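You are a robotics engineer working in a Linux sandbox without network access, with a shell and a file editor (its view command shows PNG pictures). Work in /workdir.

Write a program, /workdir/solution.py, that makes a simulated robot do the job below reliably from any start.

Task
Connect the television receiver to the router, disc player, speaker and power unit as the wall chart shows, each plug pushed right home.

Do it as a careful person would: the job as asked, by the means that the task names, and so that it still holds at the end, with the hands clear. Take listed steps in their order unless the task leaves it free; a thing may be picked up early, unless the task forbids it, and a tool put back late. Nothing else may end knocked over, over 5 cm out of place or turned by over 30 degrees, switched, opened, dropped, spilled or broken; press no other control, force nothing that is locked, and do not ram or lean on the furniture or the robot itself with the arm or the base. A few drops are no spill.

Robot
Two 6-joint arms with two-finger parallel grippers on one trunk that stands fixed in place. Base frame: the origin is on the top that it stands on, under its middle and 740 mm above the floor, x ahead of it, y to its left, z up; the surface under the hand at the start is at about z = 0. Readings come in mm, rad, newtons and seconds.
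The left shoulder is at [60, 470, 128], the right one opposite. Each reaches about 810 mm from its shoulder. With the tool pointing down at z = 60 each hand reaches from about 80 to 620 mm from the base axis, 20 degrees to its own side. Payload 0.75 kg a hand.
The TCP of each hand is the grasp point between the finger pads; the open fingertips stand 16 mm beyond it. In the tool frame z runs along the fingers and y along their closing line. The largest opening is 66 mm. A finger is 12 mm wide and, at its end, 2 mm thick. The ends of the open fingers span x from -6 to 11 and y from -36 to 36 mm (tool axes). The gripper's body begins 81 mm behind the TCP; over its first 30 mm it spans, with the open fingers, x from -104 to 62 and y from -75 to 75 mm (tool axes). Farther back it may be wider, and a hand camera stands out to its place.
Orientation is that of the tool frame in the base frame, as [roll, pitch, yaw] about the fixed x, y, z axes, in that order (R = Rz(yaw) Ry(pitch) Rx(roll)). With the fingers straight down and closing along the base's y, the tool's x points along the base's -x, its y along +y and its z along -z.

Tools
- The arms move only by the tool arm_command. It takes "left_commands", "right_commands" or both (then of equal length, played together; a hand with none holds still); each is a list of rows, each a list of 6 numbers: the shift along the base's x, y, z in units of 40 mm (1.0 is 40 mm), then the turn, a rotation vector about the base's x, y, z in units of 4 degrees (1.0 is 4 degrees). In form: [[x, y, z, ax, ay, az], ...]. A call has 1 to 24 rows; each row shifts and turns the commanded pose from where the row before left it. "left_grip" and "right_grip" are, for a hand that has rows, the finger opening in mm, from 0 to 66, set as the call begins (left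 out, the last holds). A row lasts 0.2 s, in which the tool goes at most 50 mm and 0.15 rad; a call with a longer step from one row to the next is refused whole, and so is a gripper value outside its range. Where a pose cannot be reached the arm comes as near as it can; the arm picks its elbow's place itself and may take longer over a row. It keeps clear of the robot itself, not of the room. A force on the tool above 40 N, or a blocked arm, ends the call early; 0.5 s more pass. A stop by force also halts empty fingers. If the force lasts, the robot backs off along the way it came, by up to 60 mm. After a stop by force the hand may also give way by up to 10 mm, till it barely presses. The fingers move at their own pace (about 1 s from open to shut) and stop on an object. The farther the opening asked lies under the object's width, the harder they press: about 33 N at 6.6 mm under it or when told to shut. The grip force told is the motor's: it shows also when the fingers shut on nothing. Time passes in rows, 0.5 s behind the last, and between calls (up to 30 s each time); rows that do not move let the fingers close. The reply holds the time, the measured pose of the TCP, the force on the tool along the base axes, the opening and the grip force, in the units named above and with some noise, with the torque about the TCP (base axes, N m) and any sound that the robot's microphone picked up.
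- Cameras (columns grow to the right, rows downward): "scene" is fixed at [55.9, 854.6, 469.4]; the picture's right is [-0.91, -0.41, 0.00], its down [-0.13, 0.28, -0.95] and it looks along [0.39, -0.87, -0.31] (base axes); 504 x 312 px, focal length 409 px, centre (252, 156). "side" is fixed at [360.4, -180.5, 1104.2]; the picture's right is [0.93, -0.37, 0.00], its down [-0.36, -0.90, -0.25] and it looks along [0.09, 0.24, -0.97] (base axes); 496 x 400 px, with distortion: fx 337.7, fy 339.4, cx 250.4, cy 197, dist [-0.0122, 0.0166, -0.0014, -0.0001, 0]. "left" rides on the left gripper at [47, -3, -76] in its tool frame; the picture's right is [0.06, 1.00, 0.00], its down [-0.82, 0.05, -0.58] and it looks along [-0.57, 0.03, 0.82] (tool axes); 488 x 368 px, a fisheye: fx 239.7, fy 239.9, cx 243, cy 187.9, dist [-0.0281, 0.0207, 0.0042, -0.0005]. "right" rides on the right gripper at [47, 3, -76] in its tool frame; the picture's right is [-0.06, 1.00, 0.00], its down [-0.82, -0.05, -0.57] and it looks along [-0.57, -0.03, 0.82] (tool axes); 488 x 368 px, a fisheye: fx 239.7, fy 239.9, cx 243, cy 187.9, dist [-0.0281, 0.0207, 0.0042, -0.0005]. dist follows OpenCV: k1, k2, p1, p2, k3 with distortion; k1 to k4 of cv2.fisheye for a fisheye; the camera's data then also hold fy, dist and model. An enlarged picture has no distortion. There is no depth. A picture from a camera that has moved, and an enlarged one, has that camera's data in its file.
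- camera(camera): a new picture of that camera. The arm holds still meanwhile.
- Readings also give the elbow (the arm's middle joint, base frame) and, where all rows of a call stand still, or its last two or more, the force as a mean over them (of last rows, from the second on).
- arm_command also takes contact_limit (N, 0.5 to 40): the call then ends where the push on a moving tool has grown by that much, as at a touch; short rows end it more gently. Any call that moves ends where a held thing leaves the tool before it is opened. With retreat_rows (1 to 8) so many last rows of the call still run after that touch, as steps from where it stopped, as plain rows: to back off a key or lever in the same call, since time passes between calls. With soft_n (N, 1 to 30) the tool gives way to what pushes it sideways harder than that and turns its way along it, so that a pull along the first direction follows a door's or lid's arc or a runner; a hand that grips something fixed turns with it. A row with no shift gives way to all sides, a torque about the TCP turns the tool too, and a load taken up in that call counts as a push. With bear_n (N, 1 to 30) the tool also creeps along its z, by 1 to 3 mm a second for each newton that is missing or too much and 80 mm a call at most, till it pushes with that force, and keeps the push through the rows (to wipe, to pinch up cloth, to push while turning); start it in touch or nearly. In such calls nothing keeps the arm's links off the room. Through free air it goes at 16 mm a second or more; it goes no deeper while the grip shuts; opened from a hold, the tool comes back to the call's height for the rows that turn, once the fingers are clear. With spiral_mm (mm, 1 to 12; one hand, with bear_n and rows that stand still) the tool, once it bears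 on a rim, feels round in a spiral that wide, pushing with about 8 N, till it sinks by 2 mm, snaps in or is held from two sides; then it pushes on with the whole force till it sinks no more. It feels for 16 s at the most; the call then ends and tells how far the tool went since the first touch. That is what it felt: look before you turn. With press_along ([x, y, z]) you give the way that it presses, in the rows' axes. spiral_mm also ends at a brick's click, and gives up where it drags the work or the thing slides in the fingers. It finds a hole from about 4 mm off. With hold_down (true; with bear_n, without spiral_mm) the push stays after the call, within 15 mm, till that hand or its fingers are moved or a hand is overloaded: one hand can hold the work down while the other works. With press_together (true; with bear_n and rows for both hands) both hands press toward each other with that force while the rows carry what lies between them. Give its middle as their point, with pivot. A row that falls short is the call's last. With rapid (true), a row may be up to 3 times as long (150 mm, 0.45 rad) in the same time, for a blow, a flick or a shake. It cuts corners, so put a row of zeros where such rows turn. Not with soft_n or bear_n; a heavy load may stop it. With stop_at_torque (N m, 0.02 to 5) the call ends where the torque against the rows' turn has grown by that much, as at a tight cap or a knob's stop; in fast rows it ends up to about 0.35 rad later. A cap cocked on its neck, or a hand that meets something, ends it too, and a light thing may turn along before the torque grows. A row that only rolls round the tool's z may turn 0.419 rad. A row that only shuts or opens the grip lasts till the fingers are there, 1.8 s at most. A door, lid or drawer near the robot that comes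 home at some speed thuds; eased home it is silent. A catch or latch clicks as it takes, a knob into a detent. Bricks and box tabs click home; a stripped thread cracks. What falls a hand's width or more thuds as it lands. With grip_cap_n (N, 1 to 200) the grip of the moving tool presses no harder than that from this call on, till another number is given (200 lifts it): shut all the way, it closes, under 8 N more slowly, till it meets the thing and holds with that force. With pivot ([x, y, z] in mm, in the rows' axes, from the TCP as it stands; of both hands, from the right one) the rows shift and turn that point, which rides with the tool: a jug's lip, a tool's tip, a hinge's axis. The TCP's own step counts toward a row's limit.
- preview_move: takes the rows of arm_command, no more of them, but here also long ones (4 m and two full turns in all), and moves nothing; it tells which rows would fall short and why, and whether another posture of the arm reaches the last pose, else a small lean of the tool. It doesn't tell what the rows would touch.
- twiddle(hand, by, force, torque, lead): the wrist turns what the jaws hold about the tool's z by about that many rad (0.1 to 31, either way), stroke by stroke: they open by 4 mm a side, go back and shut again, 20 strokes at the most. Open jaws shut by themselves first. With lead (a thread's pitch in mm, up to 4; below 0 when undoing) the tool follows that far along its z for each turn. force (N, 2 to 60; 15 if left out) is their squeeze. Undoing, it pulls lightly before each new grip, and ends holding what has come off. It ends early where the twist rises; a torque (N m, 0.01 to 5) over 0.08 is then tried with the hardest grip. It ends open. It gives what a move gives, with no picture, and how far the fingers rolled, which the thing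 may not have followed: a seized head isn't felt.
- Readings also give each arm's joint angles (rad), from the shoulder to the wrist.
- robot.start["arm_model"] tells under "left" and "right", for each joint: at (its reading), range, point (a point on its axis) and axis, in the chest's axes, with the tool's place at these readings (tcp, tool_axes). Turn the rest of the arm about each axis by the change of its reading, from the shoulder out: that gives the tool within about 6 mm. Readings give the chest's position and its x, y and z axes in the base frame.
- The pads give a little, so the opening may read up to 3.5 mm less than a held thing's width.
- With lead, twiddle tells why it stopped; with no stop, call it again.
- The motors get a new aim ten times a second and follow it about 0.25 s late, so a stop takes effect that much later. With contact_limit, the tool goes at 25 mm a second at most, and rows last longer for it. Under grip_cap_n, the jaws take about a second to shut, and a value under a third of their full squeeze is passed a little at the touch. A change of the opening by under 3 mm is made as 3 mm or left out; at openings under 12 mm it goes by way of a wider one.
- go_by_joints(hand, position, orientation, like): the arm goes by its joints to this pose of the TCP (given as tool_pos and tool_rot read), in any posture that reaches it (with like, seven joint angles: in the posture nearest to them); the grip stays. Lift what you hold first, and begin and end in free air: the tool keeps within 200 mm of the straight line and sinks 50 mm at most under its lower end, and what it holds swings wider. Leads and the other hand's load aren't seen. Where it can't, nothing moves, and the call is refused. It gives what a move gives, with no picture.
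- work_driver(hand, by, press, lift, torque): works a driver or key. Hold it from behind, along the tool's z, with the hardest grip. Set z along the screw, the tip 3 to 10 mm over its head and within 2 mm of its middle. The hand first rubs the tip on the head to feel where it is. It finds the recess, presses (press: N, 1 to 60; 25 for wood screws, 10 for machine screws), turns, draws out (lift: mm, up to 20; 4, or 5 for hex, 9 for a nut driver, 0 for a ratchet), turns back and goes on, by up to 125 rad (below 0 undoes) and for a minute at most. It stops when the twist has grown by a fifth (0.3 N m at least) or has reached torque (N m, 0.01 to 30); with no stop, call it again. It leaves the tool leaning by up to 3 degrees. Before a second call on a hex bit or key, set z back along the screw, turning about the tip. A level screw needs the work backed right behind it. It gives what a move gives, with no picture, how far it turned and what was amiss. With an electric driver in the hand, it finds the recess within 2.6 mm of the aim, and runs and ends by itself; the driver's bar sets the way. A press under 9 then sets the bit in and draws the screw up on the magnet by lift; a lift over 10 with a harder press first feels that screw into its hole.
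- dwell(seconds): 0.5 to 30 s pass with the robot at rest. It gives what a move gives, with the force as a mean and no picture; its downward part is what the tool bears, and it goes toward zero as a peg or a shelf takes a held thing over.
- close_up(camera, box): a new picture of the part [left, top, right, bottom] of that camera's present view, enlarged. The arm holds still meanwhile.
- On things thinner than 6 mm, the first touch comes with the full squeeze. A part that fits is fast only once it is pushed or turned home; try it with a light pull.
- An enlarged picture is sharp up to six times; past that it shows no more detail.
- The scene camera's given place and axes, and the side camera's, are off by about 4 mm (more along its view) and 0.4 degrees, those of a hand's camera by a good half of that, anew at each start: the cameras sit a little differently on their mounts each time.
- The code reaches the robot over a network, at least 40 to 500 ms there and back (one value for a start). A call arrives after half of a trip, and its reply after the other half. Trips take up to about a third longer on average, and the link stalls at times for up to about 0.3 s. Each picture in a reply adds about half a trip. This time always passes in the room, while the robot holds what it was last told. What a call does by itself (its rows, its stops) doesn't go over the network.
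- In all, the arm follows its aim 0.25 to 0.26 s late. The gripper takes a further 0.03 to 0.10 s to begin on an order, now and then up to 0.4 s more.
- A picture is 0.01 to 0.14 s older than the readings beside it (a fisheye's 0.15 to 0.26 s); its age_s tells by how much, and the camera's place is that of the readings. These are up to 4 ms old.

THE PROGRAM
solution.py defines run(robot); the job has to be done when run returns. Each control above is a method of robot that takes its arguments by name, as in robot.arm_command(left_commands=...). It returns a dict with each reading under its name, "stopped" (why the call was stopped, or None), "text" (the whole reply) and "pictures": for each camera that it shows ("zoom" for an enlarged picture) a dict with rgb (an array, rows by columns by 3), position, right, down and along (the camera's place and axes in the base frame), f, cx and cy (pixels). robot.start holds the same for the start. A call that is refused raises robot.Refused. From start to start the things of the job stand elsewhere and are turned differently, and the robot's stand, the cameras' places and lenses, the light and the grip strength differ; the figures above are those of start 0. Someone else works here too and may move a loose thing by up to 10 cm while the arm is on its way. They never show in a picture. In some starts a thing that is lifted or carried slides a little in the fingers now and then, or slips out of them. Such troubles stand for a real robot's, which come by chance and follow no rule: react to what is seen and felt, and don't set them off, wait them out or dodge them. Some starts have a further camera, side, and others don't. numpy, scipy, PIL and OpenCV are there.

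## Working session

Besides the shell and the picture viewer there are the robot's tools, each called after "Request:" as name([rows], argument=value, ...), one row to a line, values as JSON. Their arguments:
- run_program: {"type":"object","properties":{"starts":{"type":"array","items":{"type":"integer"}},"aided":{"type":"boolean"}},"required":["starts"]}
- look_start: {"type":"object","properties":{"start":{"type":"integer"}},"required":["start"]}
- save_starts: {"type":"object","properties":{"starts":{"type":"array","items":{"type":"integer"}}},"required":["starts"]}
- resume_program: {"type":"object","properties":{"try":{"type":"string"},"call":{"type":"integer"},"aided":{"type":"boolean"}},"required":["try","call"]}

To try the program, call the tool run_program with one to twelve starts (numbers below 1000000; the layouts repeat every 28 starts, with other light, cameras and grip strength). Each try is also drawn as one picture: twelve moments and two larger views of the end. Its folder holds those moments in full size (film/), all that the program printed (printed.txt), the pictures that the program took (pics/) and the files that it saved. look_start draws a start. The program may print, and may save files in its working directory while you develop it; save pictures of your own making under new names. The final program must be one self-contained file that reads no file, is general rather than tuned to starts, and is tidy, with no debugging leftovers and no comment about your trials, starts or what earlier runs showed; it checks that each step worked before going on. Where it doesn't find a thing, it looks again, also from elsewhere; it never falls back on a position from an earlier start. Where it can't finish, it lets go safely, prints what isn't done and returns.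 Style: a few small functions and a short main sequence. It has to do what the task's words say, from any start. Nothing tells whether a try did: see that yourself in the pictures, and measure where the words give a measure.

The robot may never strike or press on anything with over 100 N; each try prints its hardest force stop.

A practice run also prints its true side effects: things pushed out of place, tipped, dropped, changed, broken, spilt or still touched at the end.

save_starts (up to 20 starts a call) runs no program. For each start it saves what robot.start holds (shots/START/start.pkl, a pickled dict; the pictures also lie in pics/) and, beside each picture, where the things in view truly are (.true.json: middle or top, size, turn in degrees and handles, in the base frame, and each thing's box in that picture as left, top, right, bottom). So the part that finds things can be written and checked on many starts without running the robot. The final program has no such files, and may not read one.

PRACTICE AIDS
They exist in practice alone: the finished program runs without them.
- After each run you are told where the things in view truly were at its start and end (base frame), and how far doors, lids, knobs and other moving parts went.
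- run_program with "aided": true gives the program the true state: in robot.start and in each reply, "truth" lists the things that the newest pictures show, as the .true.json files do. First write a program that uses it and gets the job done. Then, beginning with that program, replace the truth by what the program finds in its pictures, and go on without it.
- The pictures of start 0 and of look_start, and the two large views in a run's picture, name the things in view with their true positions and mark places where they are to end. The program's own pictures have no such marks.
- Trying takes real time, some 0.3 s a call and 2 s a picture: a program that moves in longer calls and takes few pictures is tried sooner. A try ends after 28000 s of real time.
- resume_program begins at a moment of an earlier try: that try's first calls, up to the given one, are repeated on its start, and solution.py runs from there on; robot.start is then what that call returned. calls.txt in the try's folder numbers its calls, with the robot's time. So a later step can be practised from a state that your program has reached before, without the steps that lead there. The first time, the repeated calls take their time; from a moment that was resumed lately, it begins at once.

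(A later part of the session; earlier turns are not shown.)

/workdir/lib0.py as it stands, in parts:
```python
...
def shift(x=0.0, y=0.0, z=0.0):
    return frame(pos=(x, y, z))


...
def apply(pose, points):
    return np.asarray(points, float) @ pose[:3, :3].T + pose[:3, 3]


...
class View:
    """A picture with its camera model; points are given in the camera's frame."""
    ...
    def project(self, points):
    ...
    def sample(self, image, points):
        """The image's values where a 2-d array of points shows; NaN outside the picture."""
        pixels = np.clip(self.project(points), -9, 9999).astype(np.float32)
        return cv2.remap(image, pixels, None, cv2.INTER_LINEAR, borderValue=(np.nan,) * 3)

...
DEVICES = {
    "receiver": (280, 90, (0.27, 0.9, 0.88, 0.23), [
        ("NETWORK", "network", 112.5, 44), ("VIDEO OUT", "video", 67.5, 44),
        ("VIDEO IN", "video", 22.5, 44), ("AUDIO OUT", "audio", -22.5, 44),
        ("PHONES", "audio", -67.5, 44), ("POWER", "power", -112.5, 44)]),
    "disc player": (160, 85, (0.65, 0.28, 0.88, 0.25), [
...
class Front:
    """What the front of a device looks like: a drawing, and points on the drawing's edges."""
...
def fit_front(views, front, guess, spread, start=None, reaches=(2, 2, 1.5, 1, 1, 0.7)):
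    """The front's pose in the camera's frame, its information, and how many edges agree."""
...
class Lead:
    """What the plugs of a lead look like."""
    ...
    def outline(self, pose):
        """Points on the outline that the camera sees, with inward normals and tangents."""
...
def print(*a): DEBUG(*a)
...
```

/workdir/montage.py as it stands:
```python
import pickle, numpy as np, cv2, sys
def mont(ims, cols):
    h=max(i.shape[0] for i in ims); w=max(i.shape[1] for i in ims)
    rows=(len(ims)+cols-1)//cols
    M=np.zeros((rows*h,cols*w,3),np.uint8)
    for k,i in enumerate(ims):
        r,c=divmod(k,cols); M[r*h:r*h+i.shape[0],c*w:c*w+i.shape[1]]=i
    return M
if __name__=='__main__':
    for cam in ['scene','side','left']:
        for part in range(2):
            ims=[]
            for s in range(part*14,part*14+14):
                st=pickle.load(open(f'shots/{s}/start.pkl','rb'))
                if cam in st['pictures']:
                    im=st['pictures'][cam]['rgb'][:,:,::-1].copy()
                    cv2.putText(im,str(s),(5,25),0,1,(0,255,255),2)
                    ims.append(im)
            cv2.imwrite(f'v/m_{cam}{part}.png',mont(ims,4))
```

View /workdir/runs/017_start1/film.png

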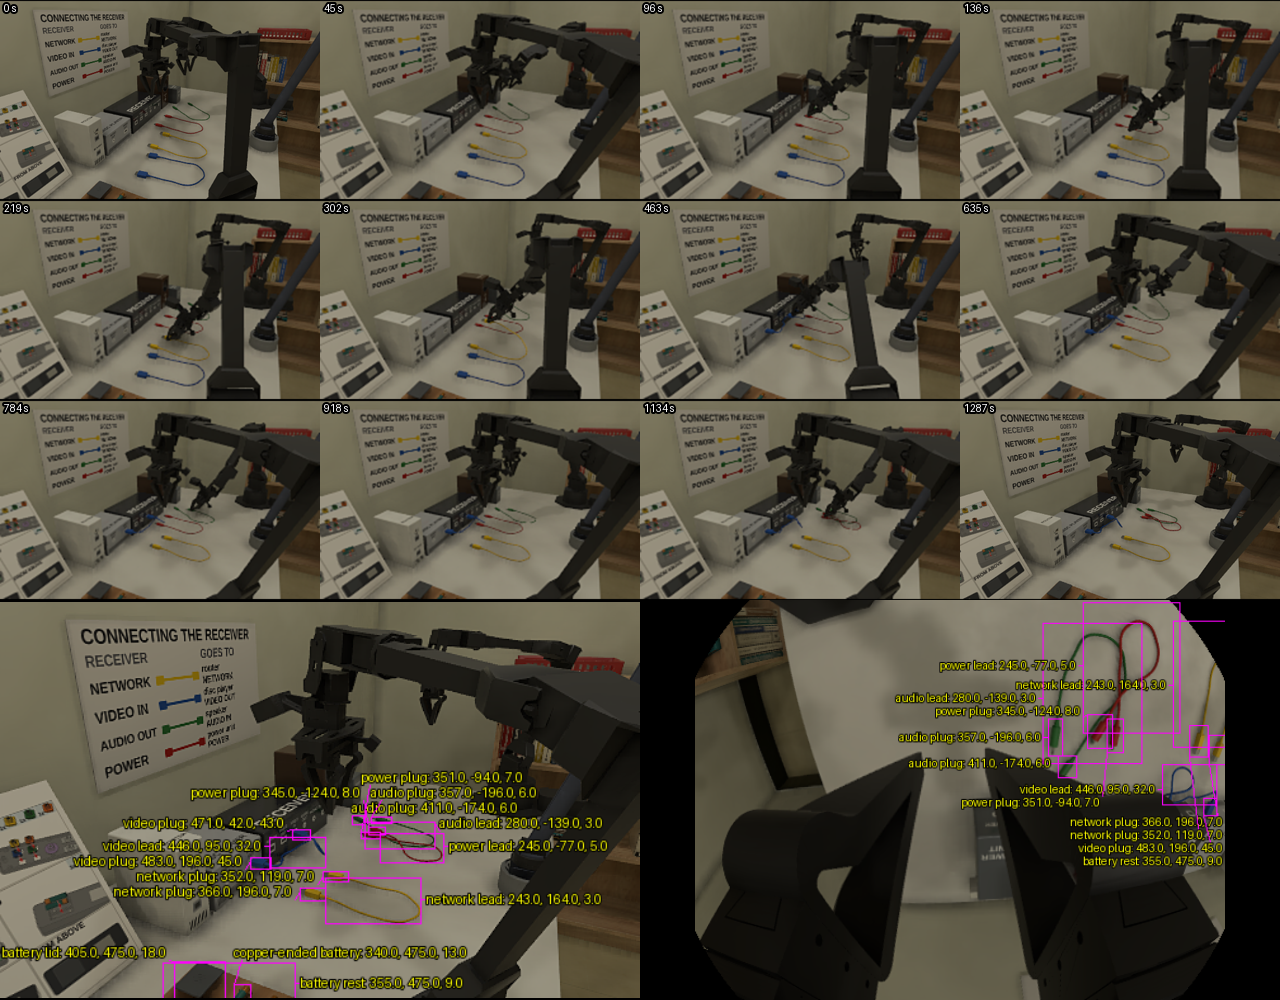

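```bash
cd /workdir; cat > sl.py <<'E'
"""sl.py RUN from to [tags]: montage of logged pictures"""
import sys,glob,pickle
from lib0 import *
from montage import mont
def load(run):
    L=pickle.load(open(glob.glob(f'runs/{int(run):03d}_*/log.pkl')[0],'rb'))
    for l in L: l[2]['rgb']=cv2.imdecode(l[2]['rgb'],1)
    return L
def draw(l,pose=None,size=330):
    v=View(l[2]); im=(255*(l[2]['rgb'][:,:,::-1]/255.)**.7).astype(np.uint8).copy()
    pose=(l[4] if len(l)>4 else None) if pose is None else pose
    if l[0] in('plug','held'): pts=Lead(l[1]).outline(pose)[0]
    elif l[0]=='front': pts=Front(l[1]).points[::2]
    else: pts=None
    if pts is not None:
        for u,w in v.project(apply(pose,pts)):
            if 0<=u<im.shape[1]-1 and 0<=w<im.shape[0]-1: im[int(round(w)),int(round(u))]=(255,0,255)
    im=np.ascontiguousarray(im[::-1,::-1]); im=cv2.resize(im,(size,size*im.shape[0]//im.shape[1]),interpolation=cv2.INTER_AREA)
    cv2.putText(im,f'{l[3]} {l[0]}',(3,16),0,.55,(0,255,255),2); return im
if __name__=='__main__':
    L=load(sys.argv[1]); a,b=int(sys.argv[2]),int(sys.argv[3]); tags=sys.argv[4:]
    ims=[draw(l) for l in L if a<=l[3]<=b and (not tags or l[0] in tags)]
    cv2.imwrite('v/a.png',mont(ims[:16],4))
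E
python sl.py 17 226 310
```

```text
(no output)
```

View /workdir/v/a.png

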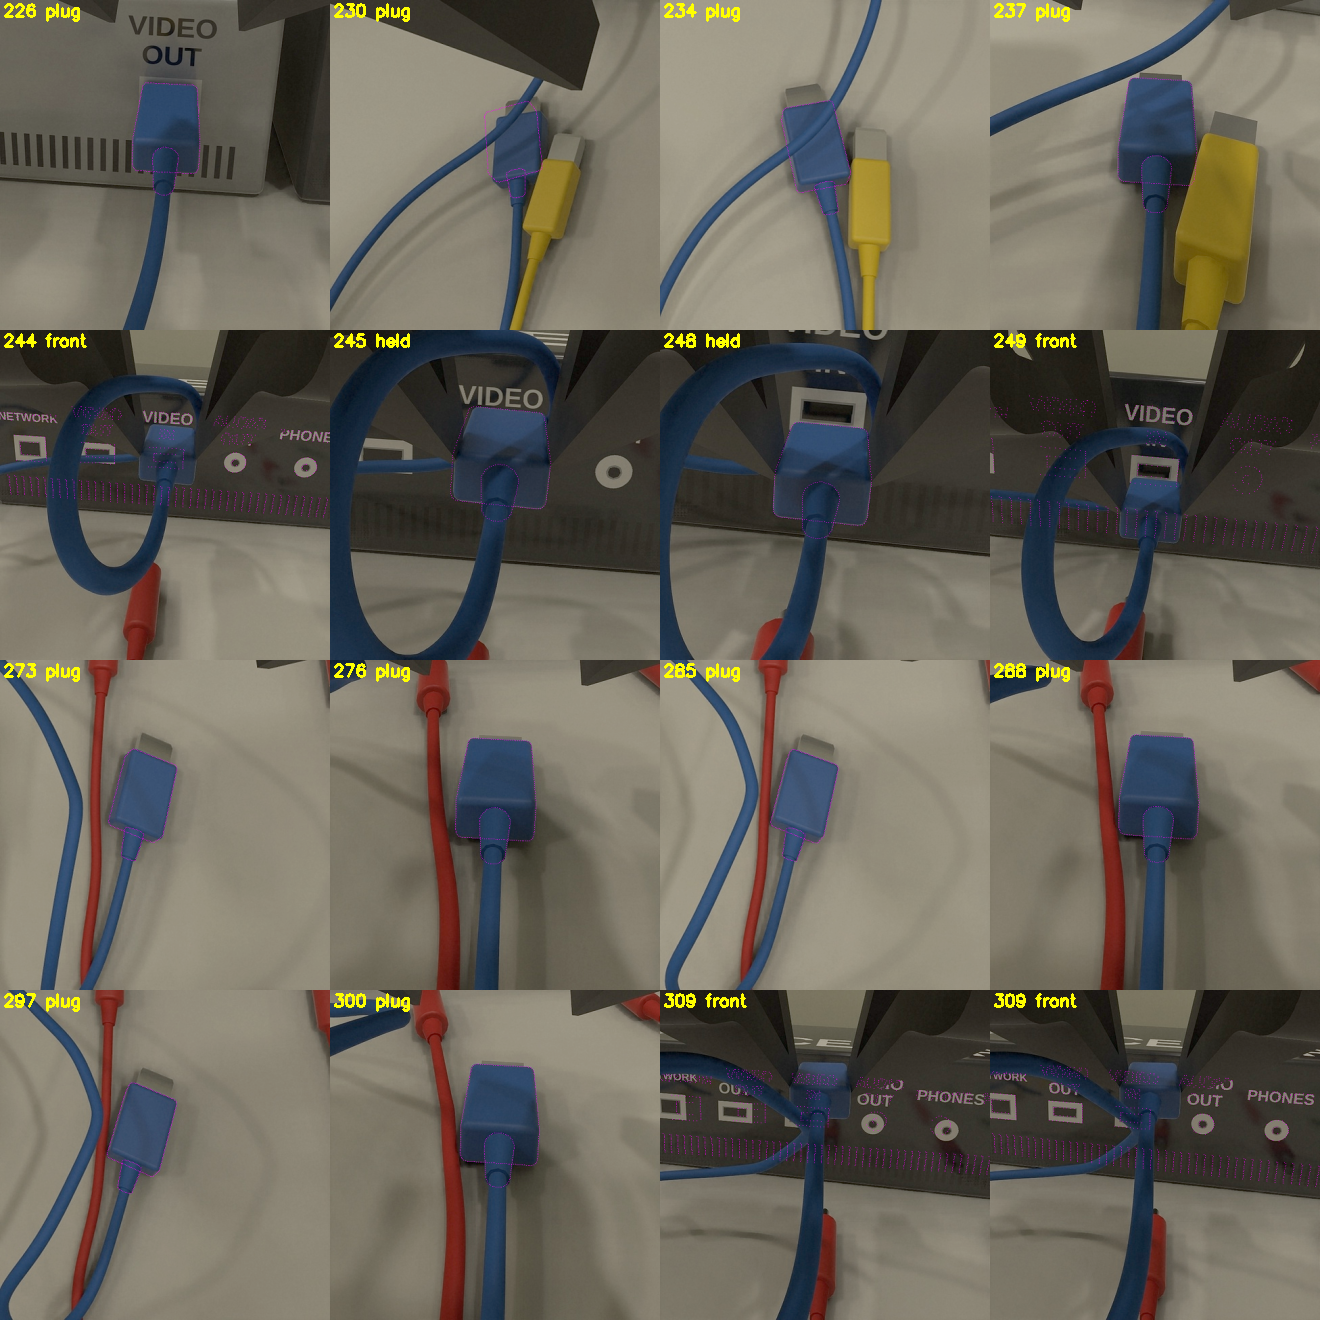

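```bash
cd /workdir; cat > tf.py <<'E'
from sl import *
L=[l for l in load(sys.argv[1]) if l[0]=='front']; F={n:Front(n) for n in DEVICES}; last=None
for l in L:
    if (l[1],l[3])==last: continue
    last=(l[1],l[3])
    v=View(l[2]); f=F[l[1]]; out=[]
    for dy in (0,5,-10,2.5):
        p,info,sup=fit_front([v],f,l[4]@shift(0,dy,0),4*l[6])
        n=np.isfinite(v.sample(v.grey,apply(p,f.points)[None])).sum(); out.append(sup/max(n,1))
        if dy==0: n0=n
    print(l[3],l[1][:4],n0,np.round(out,2),end=' | ')
E
python tf.py 17
```

```text
Traceback (most recent call last):
  File "/workdir/tf.py", line 11, in <module>
    print(l[3],l[1][:4],n0,np.round(out,2),end=' | ')
    ~~~~~^^^^^^^^^^^^^^^^^^^^^^^^^^^^^^^^^^^^^^^^^^^^
TypeError: print() got an unexpected keyword argument 'end'
```

```bash
cd /workdir; sed -i 's/^from lib0 import \*/from lib0 import *\nprint=print0/' sl.py; python tf.py 17
```

```text
3 rece 2909 [0.54 0.25 0.23 0.54] | 5 disc 1307 [0.97 0.69 0.63 0.69] | 5 rout 698 [0.92 0.55 0.42 0.55] | 7 rece 2909 [0.4  0.2  0.17 0.16] | 9 disc 1307 [0.88 0.65 0.58 0.16] | 9 rout 698 [0.89 0.54 0.42 0.33] | 12 rece 2909 [0.54 0.26 0.24 0.49] | 14 spea 596 [0.69 0.43 0.37 0.43] | 14 powe 499 [0.96 0.58 0.56 0.96] | 16 rece 2909 [0.31 0.13 0.14 0.31] | 18 spea 596 [0.63 0.34 0.33 0.11] | 18 powe 499 [0.83 0.53 0.5  0.1 ] | 34 rece 1506 [0.32 0.17 0.15 0.11] | 55 rece 1507 [0.31 0.19 0.17 0.1 ] | 77 rece 1514 [0.29 0.17 0.16 0.1 ] | 98 rece 1516 [0.32 0.17 0.16 0.17] | 119 rece 1503 [0.29 0.16 0.15 0.16] | 140 rece 1515 [0.31 0.17 0.16 0.1 ] | 161 rece 1504 [0.32 0.18 0.17 0.18] | 184 rece 1512 [0.3  0.16 0.15 0.1 ] | 205 disc 1281 [0.68 0.51 0.49 0.05] | 210 disc 944 [0.69 0.49 0.39 0.09] | 225 disc 1235 [0.81 0.5  0.45 0.1 ] | 244 rece 2427 [0.35 0.16 0.15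 0.09] | 249 rece 1799 [0.17 0.08 0.08 0.06] | 309 rece 2579 [0.08 0.09 0.07 0.07] | 314 rece 1724 [0.21 0.12 0.1  0.07] | 329 rece 2028 [0.53 0.18 0.14 0.13] | 346 spea 596 [0.38 0.23 0.23 0.09] | 351 spea 596 [0.42 0.17 0.15 0.09] | 363 spea 596 [0.3  0.21 0.21 0.06] | 388 spea 596 [0.38 0.25 0.25 0.07] | 409 spea 596 [0.36 0.25 0.25 0.35] | 434 spea 596 [0.07 0.06 0.04 0.05] | 455 spea 596 [0.07 0.07 0.06 0.08] | 476 spea 596 [0.09 0.06 0.07 0.06] | 497 spea 596 [0.06 0.06 0.06 0.08] | 518 spea 596 [0.08 0.07 0.05 0.08] | 544 rece 1410 [0.38 0.15 0.12 0.09] | 569 rece 1405 [0.3  0.13 0.11 0.08] | 590 rece 1373 [0.35 0.15 0.13 0.07] | 611 rece 1404 [0.33 0.14 0.12 0.09] | 633 rece 1396 [0.31 0.13 0.11 0.06] | 655 rece 1392 [0.33 0.15 0.12 0.08] | 676 rece 1403 [0.33 0.15 0.13 0.07] | 699 rece 1397 [0.34 0.14 0.12 0.07] | 
```

```bash
cd /workdir; grep -E "obs right speaker" runs/017*/trace.txt | cut -c1-120 | sed -n 3,12p; python - <<'E'
from sl import *
L=load(17); ims=[]
for c in (16,34,249,346,351,363,434,544):
    l=[l for l in L if l[3]==c and l[0]=='front'][0]; ims.append(draw(l,size=400))
cv2.imwrite('v/a.png',mont(ims,4))
E
```

```text
 346    obs right speaker score 0.38 support 239 surprise 1.2 [ 0.8  0.1 -0.1 -0.1 -0.1 -0.3]
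 351    obs right speaker score 1.00 support 257 surprise 1.0 [ 0.4  0.3  0.   0.   0.1 -0.1]
 363    obs right speaker score 0.28 support 197 surprise -1.0 [ 0.1  0.2  0.1 -0.1 -0.1 -0. ]
 363    obs right speaker score 0.17 support 125 surprise -1.0 [ 0.3 -4.8  0.1 -0.  -0.   0.3]
 388    obs right speaker score 0.22 support 243 surprise -1.0 [ 0.7  0.6  0.   0.1 -0.  -0.2]
 388    obs right speaker score 0.22 support 243 surprise -1.0 [ 0.7  0.6  0.   0.1 -0.  -0.2]
 409    obs right speaker score 0.21 support 222 surprise -1.0 [ 0.5  0.2 -0.4  0.   0.  -0.2]
 409    obs right speaker score 0.15 support 49 surprise -1.0 [ 97.2 -21.6  -0.2  -0.    0.    0.6]
 434    obs right speaker score 0.16 support 38 surprise -1.0 [ 85.1 -21.2   1.3   0.1  -0.1  -2.1]
 434    obs right speaker score 0.17 support 38 surprise -1.0 [103.5 -22.8   0.   -0.    0.   14.1]
```

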